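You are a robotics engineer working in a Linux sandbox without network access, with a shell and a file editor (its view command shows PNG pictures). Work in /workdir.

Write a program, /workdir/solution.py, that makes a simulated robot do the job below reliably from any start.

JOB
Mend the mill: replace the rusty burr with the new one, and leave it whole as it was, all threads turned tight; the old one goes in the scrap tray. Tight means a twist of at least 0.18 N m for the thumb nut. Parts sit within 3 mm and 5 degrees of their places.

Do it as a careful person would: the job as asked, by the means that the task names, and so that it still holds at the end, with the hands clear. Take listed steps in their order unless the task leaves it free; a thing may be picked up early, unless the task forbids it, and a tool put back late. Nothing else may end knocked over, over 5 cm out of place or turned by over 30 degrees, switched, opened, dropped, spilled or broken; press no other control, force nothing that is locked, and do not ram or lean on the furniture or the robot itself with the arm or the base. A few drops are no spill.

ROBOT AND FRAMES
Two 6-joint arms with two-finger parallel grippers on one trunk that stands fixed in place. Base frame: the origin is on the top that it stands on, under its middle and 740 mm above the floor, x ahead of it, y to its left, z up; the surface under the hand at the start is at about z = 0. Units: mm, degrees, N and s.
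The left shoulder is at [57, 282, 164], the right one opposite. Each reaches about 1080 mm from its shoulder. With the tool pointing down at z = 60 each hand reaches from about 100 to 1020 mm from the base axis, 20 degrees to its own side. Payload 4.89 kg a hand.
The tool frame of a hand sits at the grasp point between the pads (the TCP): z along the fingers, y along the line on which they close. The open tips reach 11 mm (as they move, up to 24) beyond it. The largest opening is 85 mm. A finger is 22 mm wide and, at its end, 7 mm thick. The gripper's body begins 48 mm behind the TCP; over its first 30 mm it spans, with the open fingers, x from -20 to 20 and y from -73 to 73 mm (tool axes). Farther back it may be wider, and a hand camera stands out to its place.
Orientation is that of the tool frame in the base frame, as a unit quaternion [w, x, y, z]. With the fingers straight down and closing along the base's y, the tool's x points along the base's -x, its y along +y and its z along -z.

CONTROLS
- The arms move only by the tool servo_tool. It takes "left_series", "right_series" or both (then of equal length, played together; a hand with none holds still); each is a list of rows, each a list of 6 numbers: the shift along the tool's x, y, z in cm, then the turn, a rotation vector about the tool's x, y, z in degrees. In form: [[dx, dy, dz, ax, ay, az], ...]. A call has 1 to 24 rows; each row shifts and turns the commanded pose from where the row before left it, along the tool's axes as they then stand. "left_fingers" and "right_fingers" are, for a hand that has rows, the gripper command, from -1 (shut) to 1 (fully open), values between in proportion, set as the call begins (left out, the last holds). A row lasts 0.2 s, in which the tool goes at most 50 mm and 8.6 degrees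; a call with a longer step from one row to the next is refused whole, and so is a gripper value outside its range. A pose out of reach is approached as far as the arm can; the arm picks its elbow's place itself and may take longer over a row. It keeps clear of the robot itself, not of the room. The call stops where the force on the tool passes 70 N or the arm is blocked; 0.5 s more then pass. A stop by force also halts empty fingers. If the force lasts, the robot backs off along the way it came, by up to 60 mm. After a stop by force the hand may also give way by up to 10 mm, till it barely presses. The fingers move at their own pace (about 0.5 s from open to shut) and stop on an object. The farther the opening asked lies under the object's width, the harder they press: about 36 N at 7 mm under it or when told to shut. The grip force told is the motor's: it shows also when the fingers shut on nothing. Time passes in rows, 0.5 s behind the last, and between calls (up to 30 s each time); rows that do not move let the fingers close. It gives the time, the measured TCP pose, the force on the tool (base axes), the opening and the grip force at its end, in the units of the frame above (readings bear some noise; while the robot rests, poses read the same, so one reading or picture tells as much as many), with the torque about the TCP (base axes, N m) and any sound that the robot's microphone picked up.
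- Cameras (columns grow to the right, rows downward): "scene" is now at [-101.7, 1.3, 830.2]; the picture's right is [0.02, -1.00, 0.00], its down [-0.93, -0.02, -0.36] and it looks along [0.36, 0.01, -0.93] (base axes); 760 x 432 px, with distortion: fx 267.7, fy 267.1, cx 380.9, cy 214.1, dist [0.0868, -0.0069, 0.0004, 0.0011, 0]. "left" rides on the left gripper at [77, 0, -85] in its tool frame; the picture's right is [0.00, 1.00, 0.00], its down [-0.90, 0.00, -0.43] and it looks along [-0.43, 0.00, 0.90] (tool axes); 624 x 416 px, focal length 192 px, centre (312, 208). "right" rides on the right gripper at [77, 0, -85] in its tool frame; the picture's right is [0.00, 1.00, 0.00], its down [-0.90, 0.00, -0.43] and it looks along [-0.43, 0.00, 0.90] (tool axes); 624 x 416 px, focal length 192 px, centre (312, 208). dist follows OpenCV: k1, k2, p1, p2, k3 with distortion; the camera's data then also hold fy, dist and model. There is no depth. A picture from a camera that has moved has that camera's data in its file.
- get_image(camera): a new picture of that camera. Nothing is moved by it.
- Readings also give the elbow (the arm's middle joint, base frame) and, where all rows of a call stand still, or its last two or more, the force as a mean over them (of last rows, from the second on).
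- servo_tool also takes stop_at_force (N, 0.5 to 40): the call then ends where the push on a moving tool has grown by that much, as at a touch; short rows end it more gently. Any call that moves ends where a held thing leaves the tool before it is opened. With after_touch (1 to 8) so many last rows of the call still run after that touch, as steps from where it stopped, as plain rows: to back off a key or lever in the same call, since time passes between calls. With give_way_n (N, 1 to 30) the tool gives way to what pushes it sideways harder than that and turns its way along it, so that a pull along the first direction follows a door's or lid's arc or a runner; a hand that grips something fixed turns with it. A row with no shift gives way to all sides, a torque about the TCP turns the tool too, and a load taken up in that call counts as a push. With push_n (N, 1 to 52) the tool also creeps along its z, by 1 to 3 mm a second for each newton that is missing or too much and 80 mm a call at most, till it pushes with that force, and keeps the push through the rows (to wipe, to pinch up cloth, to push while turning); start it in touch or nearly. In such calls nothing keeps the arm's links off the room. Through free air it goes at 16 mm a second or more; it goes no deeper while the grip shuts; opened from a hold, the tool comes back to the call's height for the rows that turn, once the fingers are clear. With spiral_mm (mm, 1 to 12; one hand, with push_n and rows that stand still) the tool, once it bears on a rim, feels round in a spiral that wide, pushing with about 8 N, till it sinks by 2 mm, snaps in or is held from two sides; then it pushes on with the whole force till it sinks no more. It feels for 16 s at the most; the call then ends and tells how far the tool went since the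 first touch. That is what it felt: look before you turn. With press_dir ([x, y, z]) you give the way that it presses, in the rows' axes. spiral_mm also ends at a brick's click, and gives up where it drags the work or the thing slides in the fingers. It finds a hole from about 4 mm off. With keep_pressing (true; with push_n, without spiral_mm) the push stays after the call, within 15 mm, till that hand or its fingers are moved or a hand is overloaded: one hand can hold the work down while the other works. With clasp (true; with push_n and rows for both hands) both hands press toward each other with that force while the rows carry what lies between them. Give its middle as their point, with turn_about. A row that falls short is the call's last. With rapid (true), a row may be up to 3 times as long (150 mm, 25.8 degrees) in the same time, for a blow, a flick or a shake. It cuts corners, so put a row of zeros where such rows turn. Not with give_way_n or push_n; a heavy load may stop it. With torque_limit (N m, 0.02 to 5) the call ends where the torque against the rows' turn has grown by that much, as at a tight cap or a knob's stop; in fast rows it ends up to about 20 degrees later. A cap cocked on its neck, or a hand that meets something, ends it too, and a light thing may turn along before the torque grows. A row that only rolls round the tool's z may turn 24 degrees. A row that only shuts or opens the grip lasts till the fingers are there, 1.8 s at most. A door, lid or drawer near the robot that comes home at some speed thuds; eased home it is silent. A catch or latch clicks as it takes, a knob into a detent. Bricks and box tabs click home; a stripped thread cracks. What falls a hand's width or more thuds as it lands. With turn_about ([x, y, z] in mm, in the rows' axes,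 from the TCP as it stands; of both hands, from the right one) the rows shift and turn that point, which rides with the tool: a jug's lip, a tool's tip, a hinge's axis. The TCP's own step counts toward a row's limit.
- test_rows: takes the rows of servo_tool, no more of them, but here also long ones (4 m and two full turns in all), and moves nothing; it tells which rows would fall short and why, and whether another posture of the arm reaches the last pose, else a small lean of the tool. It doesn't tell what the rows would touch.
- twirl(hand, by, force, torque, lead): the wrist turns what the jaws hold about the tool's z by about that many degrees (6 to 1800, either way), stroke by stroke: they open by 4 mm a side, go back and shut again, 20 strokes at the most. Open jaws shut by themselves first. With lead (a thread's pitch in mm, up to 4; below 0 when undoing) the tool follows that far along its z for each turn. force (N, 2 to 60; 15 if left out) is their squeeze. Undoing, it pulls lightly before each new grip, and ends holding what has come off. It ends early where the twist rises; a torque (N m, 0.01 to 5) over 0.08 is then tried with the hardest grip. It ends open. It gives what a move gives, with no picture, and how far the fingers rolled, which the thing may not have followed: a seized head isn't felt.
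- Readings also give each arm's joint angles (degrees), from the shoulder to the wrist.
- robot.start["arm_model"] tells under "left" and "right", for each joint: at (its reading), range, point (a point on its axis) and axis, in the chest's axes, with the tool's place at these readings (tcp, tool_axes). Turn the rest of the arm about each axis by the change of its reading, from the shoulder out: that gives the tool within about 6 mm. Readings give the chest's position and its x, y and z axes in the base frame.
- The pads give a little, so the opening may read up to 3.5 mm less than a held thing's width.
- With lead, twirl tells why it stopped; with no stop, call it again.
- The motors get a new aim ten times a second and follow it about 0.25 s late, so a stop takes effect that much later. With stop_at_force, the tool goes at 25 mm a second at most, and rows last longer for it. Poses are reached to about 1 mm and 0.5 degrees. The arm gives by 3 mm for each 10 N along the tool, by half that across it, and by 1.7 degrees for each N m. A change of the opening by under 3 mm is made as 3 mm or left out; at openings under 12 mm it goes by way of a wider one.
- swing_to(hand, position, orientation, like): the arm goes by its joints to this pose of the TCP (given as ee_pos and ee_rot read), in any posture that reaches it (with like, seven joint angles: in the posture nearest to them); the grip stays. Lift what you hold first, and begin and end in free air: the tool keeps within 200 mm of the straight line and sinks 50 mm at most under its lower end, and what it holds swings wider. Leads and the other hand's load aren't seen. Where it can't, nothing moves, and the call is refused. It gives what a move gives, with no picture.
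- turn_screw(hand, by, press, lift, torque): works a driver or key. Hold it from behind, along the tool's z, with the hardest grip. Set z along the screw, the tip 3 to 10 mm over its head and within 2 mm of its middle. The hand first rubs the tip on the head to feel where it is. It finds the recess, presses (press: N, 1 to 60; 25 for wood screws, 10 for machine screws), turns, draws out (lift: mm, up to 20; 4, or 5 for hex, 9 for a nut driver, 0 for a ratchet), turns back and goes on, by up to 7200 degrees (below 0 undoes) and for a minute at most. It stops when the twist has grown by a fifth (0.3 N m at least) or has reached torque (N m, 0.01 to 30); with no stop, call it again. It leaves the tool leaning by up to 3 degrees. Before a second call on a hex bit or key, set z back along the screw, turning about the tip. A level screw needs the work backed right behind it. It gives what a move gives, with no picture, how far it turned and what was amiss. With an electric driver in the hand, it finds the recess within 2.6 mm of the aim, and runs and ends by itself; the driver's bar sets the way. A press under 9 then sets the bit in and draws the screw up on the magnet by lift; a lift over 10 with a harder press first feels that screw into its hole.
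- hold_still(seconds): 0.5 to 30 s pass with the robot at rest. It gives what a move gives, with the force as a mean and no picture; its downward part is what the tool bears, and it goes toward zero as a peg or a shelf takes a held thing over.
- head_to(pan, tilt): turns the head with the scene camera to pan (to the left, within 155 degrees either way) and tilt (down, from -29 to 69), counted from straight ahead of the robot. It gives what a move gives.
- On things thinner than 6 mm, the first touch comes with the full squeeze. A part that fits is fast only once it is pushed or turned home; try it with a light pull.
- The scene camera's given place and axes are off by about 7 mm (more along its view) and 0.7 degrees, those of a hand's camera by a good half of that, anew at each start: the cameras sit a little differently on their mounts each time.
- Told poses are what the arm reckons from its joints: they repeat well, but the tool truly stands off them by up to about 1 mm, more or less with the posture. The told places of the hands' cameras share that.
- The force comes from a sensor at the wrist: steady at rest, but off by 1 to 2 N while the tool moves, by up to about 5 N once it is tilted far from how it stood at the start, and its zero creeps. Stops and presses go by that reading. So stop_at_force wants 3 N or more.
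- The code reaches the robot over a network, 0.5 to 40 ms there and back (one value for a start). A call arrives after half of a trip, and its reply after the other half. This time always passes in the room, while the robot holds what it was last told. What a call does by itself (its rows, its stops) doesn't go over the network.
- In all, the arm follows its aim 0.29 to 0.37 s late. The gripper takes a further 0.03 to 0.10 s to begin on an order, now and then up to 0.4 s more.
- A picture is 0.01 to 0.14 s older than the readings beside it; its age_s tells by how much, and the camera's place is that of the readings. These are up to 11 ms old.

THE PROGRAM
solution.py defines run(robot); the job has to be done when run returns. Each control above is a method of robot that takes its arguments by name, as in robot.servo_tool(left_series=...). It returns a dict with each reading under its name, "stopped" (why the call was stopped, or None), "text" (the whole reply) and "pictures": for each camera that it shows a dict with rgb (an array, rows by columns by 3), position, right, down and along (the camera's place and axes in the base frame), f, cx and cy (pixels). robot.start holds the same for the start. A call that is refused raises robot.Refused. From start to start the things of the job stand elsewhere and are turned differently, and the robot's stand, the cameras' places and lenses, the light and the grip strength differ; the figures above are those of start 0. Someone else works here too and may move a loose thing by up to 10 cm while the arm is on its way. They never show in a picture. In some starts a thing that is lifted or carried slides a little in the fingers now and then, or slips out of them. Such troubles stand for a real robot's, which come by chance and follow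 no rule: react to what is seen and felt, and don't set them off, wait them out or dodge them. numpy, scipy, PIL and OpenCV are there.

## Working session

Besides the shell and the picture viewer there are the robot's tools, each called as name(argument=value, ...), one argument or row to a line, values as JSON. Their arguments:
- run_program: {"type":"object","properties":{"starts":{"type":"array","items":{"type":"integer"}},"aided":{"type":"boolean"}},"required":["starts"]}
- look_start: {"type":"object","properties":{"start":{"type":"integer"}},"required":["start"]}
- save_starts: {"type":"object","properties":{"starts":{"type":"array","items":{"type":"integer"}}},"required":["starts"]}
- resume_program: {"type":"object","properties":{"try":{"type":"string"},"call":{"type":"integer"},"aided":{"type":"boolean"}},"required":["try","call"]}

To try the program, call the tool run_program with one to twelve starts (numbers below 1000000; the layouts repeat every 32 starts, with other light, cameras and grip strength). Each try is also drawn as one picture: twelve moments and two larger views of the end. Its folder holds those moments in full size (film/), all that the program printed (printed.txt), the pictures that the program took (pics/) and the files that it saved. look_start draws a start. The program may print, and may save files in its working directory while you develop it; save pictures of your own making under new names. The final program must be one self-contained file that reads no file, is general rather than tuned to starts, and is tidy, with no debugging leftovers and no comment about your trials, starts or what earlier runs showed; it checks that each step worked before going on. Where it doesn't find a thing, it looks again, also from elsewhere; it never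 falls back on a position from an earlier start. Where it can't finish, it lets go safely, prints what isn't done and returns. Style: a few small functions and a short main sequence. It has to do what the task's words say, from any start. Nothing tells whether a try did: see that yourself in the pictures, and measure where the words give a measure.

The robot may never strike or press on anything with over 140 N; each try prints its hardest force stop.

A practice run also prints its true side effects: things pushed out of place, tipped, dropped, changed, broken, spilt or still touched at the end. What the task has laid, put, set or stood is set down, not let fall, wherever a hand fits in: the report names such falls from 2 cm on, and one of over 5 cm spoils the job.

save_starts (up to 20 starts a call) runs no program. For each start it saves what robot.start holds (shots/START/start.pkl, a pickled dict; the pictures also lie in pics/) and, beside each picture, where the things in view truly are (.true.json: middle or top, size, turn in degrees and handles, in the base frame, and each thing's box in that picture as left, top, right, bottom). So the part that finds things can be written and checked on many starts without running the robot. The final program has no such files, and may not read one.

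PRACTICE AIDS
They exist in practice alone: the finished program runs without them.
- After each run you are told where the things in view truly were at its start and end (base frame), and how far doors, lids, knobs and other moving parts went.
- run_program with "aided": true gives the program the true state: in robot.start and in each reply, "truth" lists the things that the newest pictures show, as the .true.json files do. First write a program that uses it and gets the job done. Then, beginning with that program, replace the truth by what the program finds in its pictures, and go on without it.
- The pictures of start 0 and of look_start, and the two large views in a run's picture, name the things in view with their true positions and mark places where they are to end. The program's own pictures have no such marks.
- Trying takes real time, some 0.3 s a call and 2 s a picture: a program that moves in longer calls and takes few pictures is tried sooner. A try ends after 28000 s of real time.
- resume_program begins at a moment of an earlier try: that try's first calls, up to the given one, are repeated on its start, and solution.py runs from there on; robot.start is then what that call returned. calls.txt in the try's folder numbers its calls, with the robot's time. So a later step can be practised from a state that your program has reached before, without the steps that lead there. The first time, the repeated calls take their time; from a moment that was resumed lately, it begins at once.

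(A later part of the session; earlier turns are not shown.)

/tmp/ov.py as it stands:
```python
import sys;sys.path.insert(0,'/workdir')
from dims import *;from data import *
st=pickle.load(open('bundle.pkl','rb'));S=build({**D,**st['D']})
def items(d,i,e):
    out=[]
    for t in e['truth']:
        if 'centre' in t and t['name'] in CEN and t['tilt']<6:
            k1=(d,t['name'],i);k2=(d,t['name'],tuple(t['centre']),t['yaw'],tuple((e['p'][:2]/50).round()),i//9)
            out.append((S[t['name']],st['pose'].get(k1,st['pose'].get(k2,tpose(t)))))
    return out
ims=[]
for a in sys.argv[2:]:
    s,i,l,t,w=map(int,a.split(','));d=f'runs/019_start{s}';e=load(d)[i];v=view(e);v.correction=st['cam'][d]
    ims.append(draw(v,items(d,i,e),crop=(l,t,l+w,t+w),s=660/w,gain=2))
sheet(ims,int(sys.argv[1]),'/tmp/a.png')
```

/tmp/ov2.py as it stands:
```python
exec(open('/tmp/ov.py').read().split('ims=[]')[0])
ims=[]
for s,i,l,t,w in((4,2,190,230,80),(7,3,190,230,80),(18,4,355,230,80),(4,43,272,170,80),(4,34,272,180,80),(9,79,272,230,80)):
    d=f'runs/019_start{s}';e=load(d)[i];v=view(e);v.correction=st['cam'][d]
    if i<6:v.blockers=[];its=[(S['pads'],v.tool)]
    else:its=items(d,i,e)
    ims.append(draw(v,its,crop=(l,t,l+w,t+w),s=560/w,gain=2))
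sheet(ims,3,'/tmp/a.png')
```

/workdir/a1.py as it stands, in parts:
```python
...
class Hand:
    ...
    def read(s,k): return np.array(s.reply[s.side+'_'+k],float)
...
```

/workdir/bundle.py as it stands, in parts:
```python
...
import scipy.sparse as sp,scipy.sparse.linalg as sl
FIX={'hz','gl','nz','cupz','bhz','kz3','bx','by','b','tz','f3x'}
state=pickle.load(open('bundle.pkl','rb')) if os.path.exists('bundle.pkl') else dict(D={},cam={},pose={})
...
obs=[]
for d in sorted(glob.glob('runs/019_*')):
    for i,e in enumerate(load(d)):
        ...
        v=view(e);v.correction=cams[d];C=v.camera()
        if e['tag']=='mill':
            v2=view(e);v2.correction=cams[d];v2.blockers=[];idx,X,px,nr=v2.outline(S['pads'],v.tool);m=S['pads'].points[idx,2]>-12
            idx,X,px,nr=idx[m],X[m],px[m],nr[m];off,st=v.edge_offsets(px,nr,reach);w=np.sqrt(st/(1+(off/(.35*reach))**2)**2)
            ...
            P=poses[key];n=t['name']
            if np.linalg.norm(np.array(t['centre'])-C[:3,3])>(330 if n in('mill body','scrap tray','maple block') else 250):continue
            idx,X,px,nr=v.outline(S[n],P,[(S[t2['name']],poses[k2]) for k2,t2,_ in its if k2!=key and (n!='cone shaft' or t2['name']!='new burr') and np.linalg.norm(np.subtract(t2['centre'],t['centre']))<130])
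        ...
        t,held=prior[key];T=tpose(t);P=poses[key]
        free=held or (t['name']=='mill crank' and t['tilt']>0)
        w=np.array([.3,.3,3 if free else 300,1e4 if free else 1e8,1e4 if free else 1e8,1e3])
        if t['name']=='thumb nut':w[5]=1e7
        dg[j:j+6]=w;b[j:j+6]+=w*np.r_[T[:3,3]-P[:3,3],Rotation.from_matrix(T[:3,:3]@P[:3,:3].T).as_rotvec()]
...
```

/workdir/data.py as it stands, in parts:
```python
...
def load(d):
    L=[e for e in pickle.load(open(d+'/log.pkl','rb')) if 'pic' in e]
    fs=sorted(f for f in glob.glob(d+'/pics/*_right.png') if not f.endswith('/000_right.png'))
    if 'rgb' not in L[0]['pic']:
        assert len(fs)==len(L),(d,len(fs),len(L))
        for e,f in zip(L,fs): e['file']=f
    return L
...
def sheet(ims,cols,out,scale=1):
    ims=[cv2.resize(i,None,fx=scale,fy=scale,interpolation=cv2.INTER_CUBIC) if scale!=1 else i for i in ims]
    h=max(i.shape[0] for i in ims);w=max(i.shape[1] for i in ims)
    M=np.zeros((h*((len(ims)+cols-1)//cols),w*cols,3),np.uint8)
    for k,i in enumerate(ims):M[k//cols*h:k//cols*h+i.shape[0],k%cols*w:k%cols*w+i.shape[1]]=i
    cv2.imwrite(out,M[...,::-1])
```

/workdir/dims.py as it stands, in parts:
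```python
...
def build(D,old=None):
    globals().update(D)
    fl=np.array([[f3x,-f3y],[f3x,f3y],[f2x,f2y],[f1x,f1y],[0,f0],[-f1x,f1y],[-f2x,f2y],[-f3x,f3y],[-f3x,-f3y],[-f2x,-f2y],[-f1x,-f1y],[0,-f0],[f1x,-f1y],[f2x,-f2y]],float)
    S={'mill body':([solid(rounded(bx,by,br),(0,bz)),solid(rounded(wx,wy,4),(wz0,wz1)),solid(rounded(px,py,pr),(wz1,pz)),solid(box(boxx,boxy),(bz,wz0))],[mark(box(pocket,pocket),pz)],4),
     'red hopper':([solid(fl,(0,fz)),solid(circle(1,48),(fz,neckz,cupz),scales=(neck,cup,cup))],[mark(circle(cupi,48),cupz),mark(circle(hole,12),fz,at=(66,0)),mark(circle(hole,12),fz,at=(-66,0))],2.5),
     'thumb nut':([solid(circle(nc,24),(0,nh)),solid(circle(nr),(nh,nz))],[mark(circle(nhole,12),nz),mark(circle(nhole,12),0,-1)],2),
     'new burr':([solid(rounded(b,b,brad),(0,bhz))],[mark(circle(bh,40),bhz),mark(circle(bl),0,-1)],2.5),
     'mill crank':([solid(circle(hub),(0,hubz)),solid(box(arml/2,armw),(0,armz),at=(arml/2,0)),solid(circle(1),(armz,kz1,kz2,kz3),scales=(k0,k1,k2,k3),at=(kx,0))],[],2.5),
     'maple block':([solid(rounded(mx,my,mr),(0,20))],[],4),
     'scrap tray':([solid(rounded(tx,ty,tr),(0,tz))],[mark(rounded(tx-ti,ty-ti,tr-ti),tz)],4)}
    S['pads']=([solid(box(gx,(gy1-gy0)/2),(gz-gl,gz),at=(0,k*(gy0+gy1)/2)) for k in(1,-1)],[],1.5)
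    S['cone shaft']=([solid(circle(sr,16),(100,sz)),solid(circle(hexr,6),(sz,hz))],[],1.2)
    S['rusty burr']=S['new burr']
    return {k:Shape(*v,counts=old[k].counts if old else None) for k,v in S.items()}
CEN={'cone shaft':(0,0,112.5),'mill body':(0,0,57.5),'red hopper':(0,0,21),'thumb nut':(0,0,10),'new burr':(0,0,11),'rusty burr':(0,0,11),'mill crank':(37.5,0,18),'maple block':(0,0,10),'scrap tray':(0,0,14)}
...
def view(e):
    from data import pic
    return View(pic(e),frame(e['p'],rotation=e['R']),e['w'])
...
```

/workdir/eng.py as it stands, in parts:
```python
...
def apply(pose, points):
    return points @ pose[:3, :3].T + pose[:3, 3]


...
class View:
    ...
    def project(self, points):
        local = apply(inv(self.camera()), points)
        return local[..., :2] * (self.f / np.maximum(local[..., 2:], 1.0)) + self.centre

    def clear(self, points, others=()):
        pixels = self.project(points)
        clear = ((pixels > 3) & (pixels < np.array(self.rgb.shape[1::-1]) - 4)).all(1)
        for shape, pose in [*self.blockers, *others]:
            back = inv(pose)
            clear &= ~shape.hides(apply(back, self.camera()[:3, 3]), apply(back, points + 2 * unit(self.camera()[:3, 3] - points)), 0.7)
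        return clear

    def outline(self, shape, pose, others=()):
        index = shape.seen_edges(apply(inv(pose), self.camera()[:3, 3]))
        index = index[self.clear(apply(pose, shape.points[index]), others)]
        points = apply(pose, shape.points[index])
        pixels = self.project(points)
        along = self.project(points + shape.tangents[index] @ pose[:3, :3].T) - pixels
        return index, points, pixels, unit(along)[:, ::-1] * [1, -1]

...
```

View /tmp/a.png

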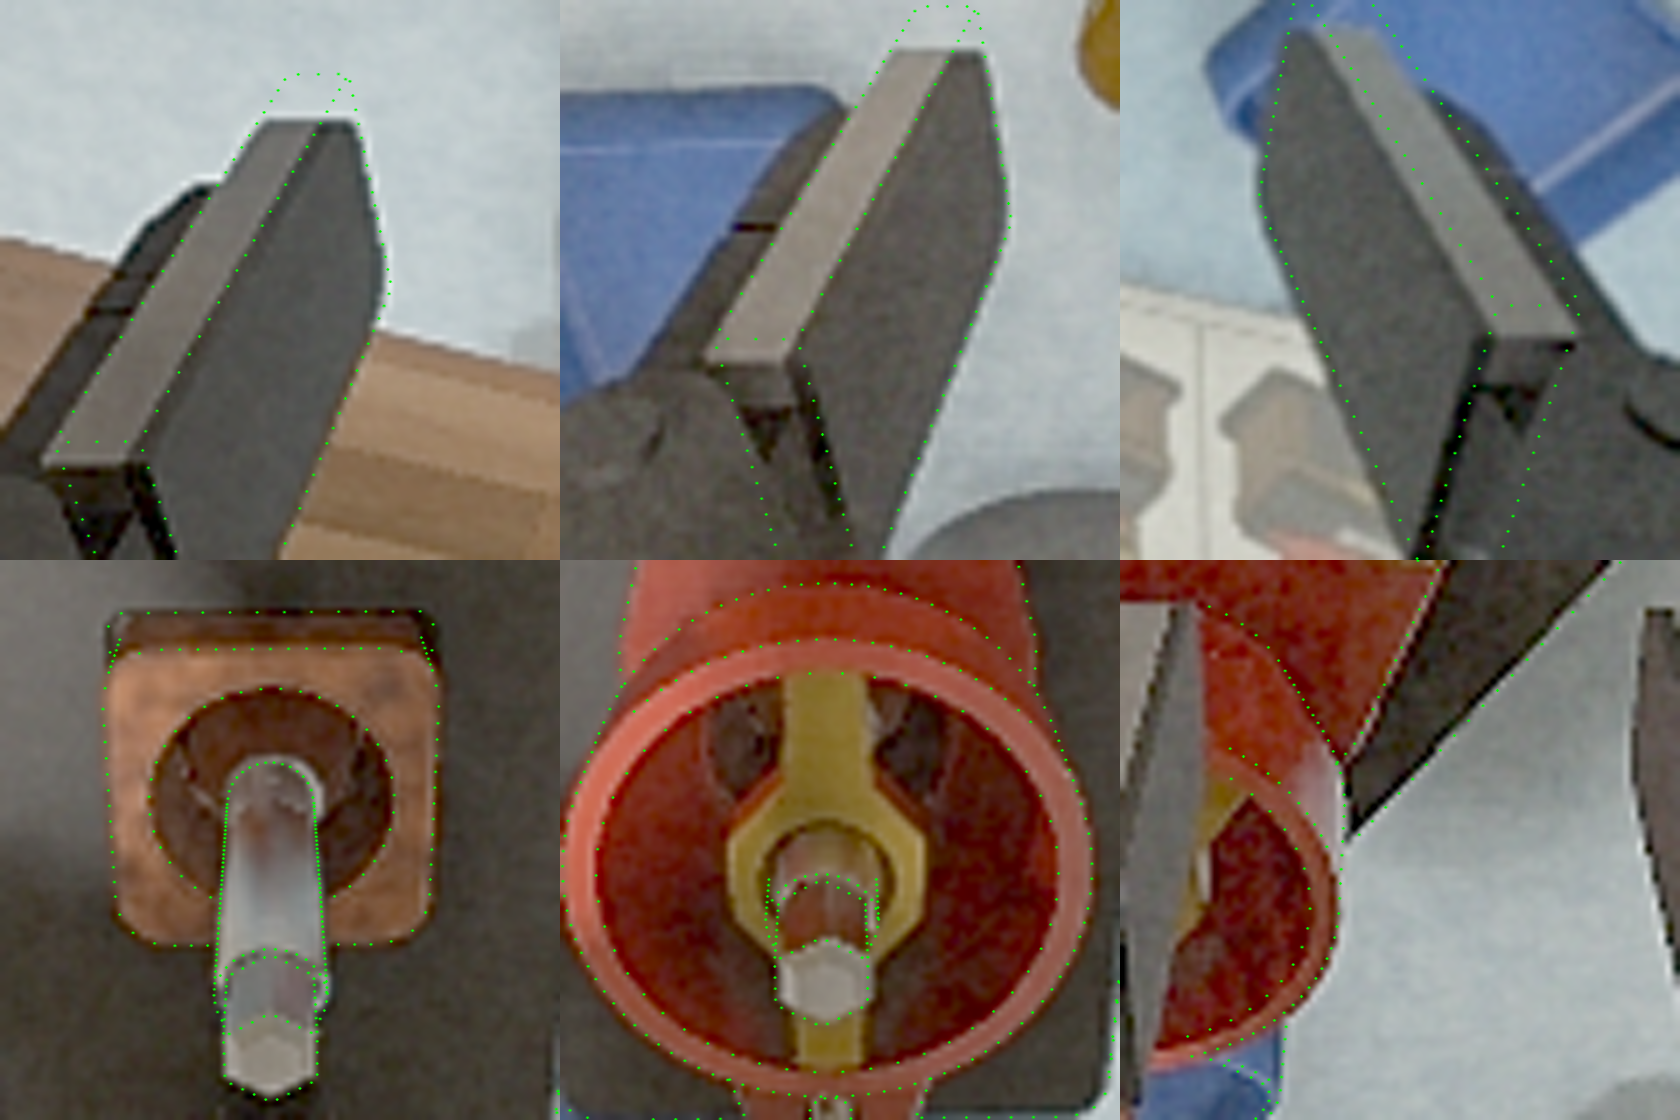

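```bash
cd /workdir; sed -i "s/FIX={'hz','gl',/FIX={'hz',/; s/m=S\['pads'\].points\[idx,2\]>-12/m=S['pads'].points[idx,0]>-99/" bundle.py; timeout 500 python bundle.py 3,3,2,2,2,1.5,1.5,1.5,1.5,1.5 gx=11 gy0=42.5 gy1=49.5 gz=5.5 gl=35 wx=85.5 wy=50.5 wz1=78 wz0=62 | tail -14 | cut -c1-1500; python /tmp/ov2.py
```

```text
{'px': 83.4, 'py': 49.0, 'pz': 84.0, 'pr': 6.9, 'wx': 85.5, 'wy': 50.6, 'wz0': 61.4, 'wz1': 77.6, 'bx': 95.0, 'by': 60.0, 'bz': 9.4, 'br': 11.2, 'pocket': 23.8, 'post': 9.0, 'f0': 28.5, 'f1x': 14.9, 'f1y': 28.3, 'f2x': 72.0, 'f2y': 12.3, 'f3x': 78.0, 'f3y': 7.3, 'cup': 30.2, 'cupi': 26.4, 'cupz': 42.0, 'hole': 3.5, 'fz': 3.0, 'neck': 21.8, 'neckz': 23.3, 'nr': 12.1, 'nz': 20.0, 'nh': 6.3, 'nc': 8.5, 'nhole': 3.1, 'b': 23.0, 'brad': 7.1, 'bh': 17.4, 'bl': 14.0, 'bhz': 22.0, 'hub': 12.0, 'hubz': 16.3, 'armw': 6.9, 'armz': 3.7, 'arml': 85.1, 'kx': 75.3, 'k0': 6.9, 'k1': 12.1, 'k2': 12.3, 'k3': 6.4, 'kz1': 16.3, 'kz2': 29.2, 'kz3': 36.0, 'hex': 6.0, 'mx': 49.3, 'my': 37.2, 'mr': 7.2, 'tx': 59.6, 'ty': 49.6, 'tr': 9.3, 'tz': 28.0, 'ti': 2.4, 'gx': 10.9, 'gy0': 43.1, 'gy1': 49.7, 'gz': 8.1, 'gl': 36.9, 'sr': 6.1, 'sz': 150.7, 'hexr': 5.3, 'hz': 162.0, 'boxx': 82.0, 'boxy': 47.7}
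start10 [ 2.6 -2.1 -4.8] [ 0.02 -0.54  0.26]
start12 [ 0.6 -3.3  0.8] [ 0.13 -0.07 -0.1 ]
start14 [ 0.5 -0.8 -1.8] [-0.08  0.14  0.54]
start15 [ 4.2 -3.6 -5.6] [-0.22  0.21 -0.12]
start17 [-4.9 -1.5 -2.9] [ 0.18  0.26 -0.03]
start18 [ 1.9  3.6 -1.9] [-0.34  0.27  0.01]
_start2 [-2.9 -4.6  0. ] [ 0.06  0.66 -0.12]
_start4 [ 0.1 -3.5 -0.9] [-0.14  0.13  0.36]
_start5 [-2.6 -1.2 -2.6] [-0.07  0.17  0.22]
_start7 [-5.6  1.2 -2.5] [-0.37  0.2  -0.16]
_start8 [-0.8  0.1  2. ] [ 0.04 -0.14  0.1 ]
_start9 [-2.4 -3.2  0.2] [ 0.33  0.13 -0.13]
cone sha0: n2307 s0.45 | cone sha1: n4800 s0.71 | cone sha2: n2192 s0.59 | cone sha3: n1226 s0.47 | maple bl0: n15526 s0.58 | maple bl1: n1834 s0.64 | mill bod0: n13333 s0.79 | mill bod1: n504 s0.86 | mill bod2: n24457 s0.70 | mill bod3: n907 s0.55 | mill bod4: n27475 s0.73 | mill bod5: n453 s0.45 | mill bod6: n4707 s0.59 | mill bod7: n2035 s0.57 | mill bod8: n2235 s0.46 | mill cra0: n5065 s0.64 | mill cra1: n1598 s0.74 | mill cra2: n6789 s0.77 | mill cra3: n53 s0.70 | mill cra4: n4698 s0.84 | mill cra5: n1127 s0.80 | new burr0: n5162 s0.56 | new burr1: n1264 s0.57 | new burr2: n2789 s0.70 | pads2: n1056 s0.32 | pads4: n1056 s0.41 | pads5: n1056 s0.38 | pads7: n1056 s0.34 | pads8: n1056 s0.28 | pads9: n1056 s0.40 | pads10: n1056 s0.33 | pads12: n1056 s0.34 | pads14: n1056 s0.39 | pads15: n1056 s0.38 | pads17: n1056 s0.41 | pads18: n1056 s0.36 | red hopp0: n17209 s0.77 | red hopp1: n294 s0.71 | red hopp2: n23208 s0.74 | red hopp3: n4570 s0.77 | red hopp4: n9522 s0.84 | red hopp5: n1161 s0.61 | red hopp6: n672 s0.62 | rusty bu0: n2971 s0.66 | rusty bu1: n820 s0.79 | rusty bu2: n1878 s0.81 | scrap tr0: n7759 s0.62 | scrap tr1: n947 s0.73 | scrap tr2: n6488 s0.59 | thumb nu0: n731 s0.58 | thumb nu2: n10627 s0.63 | thumb nu3: n3352 s0.53 | thumb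 nu4: n3122 s0.82
```

View /tmp/a.png

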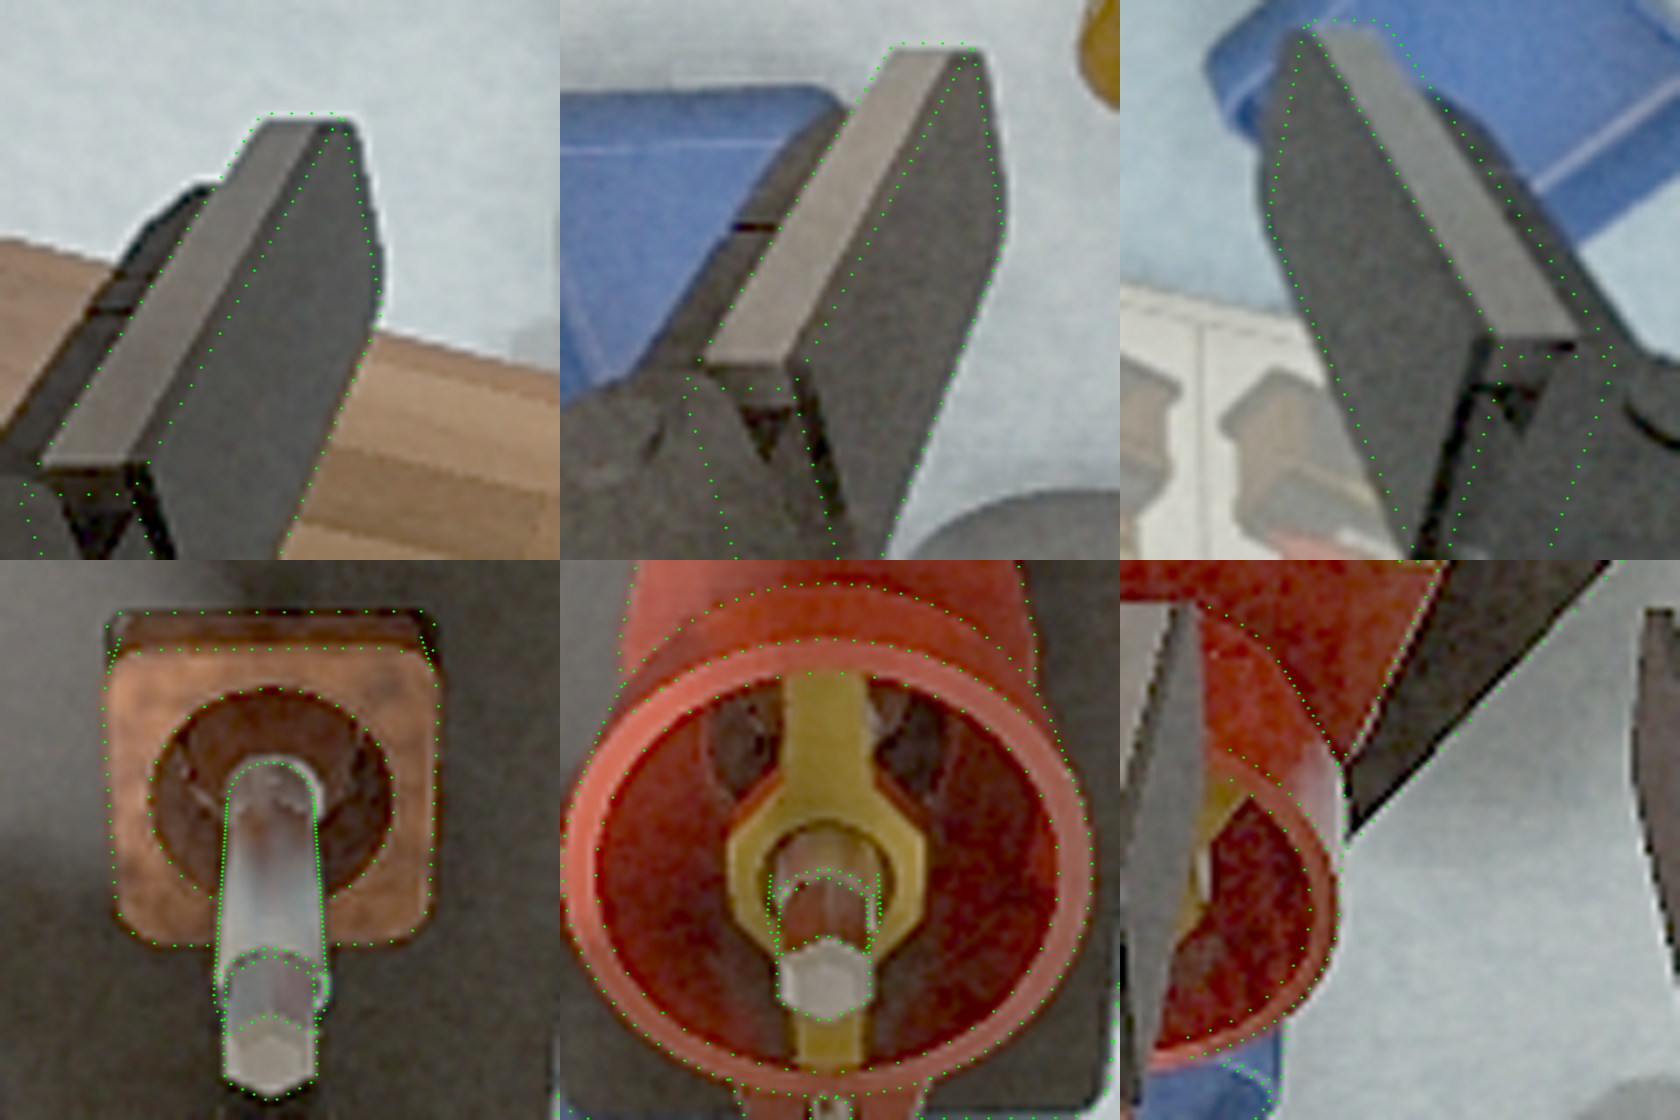

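```bash
cd /workdir; sed -i "s/if e\['tag'\]=='mill':/if False:/" bundle.py; timeout 300 python bundle.py 2,1.5,1.5,1.5 | tail -13 | head -12; cat > /tmp/col.py <<'E'
exec(open('/tmp/ov.py').read().split('ims=[]')[0])
import glob
def feat(im):
    l=np.log(cv2.GaussianBlur(im.astype(np.float32),(0,0),.6)+8)
    return np.dstack([l[...,0]-l[...,1],l[...,1]-l[...,2],l.max(2)])
C={}
for d in sorted(glob.glob('runs/019_*')):
    L=load(d);f=feat(rgb(L[1]))[20:220,150:470].reshape(-1,3)
    m=(f[:,2]>np.percentile(f[:,2],50))&(f[:,0]<np.percentile(f[:,0],60));ref=np.median(f[m],0);print(d[-7:],ref.round(2),end=' ')
    refs=[]
    for i,e in enumerate(L):
        if e['tag'].split(' ')[0] not in('side','over','mill','pre','left','carry','far','tray'):continue
        v=view(e);v.correction=st['cam'][d];F=feat(v.rgb)-ref;its=items(d,i,e)
        names=[t['name'] for t in e['truth'] if 'centre' in t and t['name'] in CEN and t['tilt']<6]
        for k,(sh,P) in enumerate(its):
            idx=v.outline(sh,P,its[:k]+its[k+1:])[0]
            for g in range(len(sh.solids)):
                j=idx[sh.group[idx]//2==g]
                if len(j)<8:continue
                c=sh.solids[g][0].reshape(-1,3).mean(0);X=apply(P,sh.points[j]*.7+.3*c)
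                px=v.project(X).round().astype(int);px=px[(px[:,0]>=0)&(px[:,0]<624)&(px[:,1]>=0)&(px[:,1]<250)]
                C.setdefault((names[k],g),[]).append(F[px[::3,1],px[::3,0]])
        if i%3==0:
            X=np.c_[np.random.uniform(100,330,200),np.random.uniform(-270,200,200),np.zeros(200)];X=X[v.clear(X+[0,0,1],its)]
            px=v.project(X).round().astype(int);px=px[px[:,1]<235];C.setdefault(('table',0),[]).append(F[px[:,1],px[:,0]])
print()
for k,a in sorted(C.items()):
    a=np.vstack(a);print(k,len(a),*[np.percentile(a[:,j],[3,15,50,85,97]).round(2) for j in range(3)])
ims=[]
for k in[('table',0),('thumb nut',1),('mill crank',2),('maple block',0),('red hopper',0),('red hopper',1),('rusty burr',0),('new burr',0),('mill crank',1),('mill body',2),('mill body',0),('scrap tray',0)]:
    a=np.vstack(C[k]);H=np.histogram2d(a[:,1],a[:,0],70,[[-1,1.8],[-.8,2]])[0][::-1];im=cv2.applyColorMap((255*(H/H.max())**.4).astype(np.uint8),cv2.COLORMAP_INFERNO)[...,::-1]
    im=cv2.resize(im,None,fx=4,fy=4,interpolation=cv2.INTER_NEAREST)
    for t in np.arange(-.5,2,.5):cv2.line(im,(int((t+.8)*100),0),(int((t+.8)*100),280),(70,70,70) if t else (0,255,0));cv2.line(im,(0,int((1.8-t)*100)),(280,int((1.8-t)*100)),(70,70,70) if t else (0,255,0))
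    cv2.putText(im,str(k),(3,14),0,.45,(255,255,255));ims.append(im)
sheet(ims,6,'/tmp/a.png')
E
python /tmp/col.py
```

```text
start10 [ 2.4 -2.  -4.8] [ 0.02 -0.48  0.11]
start12 [ 1.  -3.8  0.7] [ 0.03 -0.13 -0.11]
start14 [ 0.4 -1.7 -2.1] [-0.3   0.16  0.62]
start15 [ 4.1 -3.5 -5.5] [-0.19  0.21 -0.1 ]
start17 [-5.1 -2.  -3.1] [0.09 0.25 0.07]
start18 [ 2.5  3.3 -1.9] [-0.4   0.11  0.21]
_start2 [-2.8 -4.3  0.3] [ 0.12  0.63 -0.07]
_start4 [ 0.1 -3.4 -0.8] [-0.12  0.15  0.26]
_start5 [-2.5 -1.2 -2.6] [-0.07  0.18  0.1 ]
_start7 [-5.7  1.8 -2.3] [-0.27  0.19 -0.01]
_start8 [-0.9 -0.3  1.8] [-0.02 -0.14  0.23]
_start9 [-2.4 -2.9  0.1] [ 0.37  0.15 -0.26]
start10 [-0.15 -0.    5.19] start12 [-0.09 -0.01  4.92] start14 [-0.13  0.    5.12] start15 [-0.1  -0.    5.21] start17 [-0.15 -0.03  4.97] start18 [-0.19 -0.05  5.06] _start2 [-0.09  0.01  5.12] _start4 [-0.1  -0.02  5.03] _start5 [-0.12 -0.03  5.14] _start7 [-0.07 -0.    5.05] _start8 [-0.12 -0.01  5.01] _start9 [-0.08  0.01  5.03] 
('cone shaft', 0) 2854 [0.04 0.09 0.18 0.45 0.68] [0.01 0.04 0.12 0.33 0.64] [-1.76 -1.33 -0.92 -0.59 -0.4 ]
('cone shaft', 1) 1246 [0.03 0.14 0.22 0.61 0.96] [0.02 0.08 0.2  0.4  0.68] [-1.33 -1.13 -0.78 -0.46 -0.25]
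('maple block', 0) 10541 [0.18 0.3  0.34 0.38 0.41] [0.15 0.37 0.45 0.54 0.61] [-0.89 -0.64 -0.22  0.22  0.34]
('mill body', 0) 6248 [0.15 0.18 0.29 0.42 1.15] [0.08 0.12 0.23 0.35 0.5 ] [-2.26 -1.96 -1.33 -0.88 -0.57]
('mill body', 1) 10221 [0.14 0.16 0.23 0.79 1.52] [0.07 0.1  0.2  0.32 0.51] [-2.19 -1.99 -1.51 -0.86 -0.39]
('mill body', 2) 10631 [0.14 0.16 0.24 0.96 1.53] [0.07 0.1  0.21 0.33 0.56] [-2.2  -1.99 -1.52 -0.83 -0.34]
('mill body', 3) 3497 [0.14 0.16 0.25 0.4  0.48] [0.07 0.09 0.19 0.3  0.43] [-2.28 -1.94 -1.27 -0.88 -0.66]
('mill crank', 0) 5443 [-0.02  0.08  0.16  0.21  0.29] [-0.    0.06  0.11  0.19  0.26] [-2.1  -1.81 -1.47 -1.05 -0.82]
('mill crank', 1) 5257 [0.   0.06 0.16 0.26 0.35] [0.   0.05 0.12 0.24 0.38] [-2.12 -1.89 -1.4  -0.87 -0.53]
('mill crank', 2) 4454 [0.2  0.27 0.33 0.37 0.39] [0.3  0.37 0.46 0.51 0.57] [-0.9  -0.67 -0.39  0.    0.23]
('new burr', 0) 7418 [0.14 0.17 0.23 0.32 0.37] [0.06 0.11 0.23 0.38 0.48] [-1.14 -0.81 -0.39  0.01  0.31]
('red hopper', 0) 9526 [0.27 0.59 1.19 1.58 1.7 ] [0.04 0.14 0.32 0.51 1.01] [-1.62 -1.15 -0.75 -0.14  0.09]
('red hopper', 1) 12080 [0.17 0.4  0.89 1.43 1.64] [0.01 0.08 0.24 0.49 1.09] [-2.01 -1.68 -1.09 -0.49 -0.02]
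('rusty burr', 0) 1148 [0.47 0.66 0.72 0.78 0.85] [0.14 0.39 0.51 0.63 0.71] [-1.8  -1.32 -1.03 -0.69 -0.35]
('scrap tray', 0) 6416 [-0.34 -0.27 -0.14 -0.01  0.06] [-0.56 -0.5  -0.43 -0.3  -0.2 ] [-1.89 -1.21 -0.65 -0.39 -0.27]
('table', 0) 10912 [-0.02 -0.    0.02  0.05  0.08] [-0.01 -0.    0.02  0.08  0.13] [-1.05 -0.79 -0.17  0.07  0.16]
('thumb nut', 0) 262 [0.16 0.19 0.22 0.26 1.17] [0.25 0.57 0.71 0.93 1.15] [-1.46 -1.25 -0.78 -0.53 -0.42]
('thumb nut', 1) 7932 [0.22 0.31 0.45 0.55 0.85] [0.57 0.84 1.14 1.37 1.52] [-1.39 -1.03 -0.65 -0.3   0.19]
```

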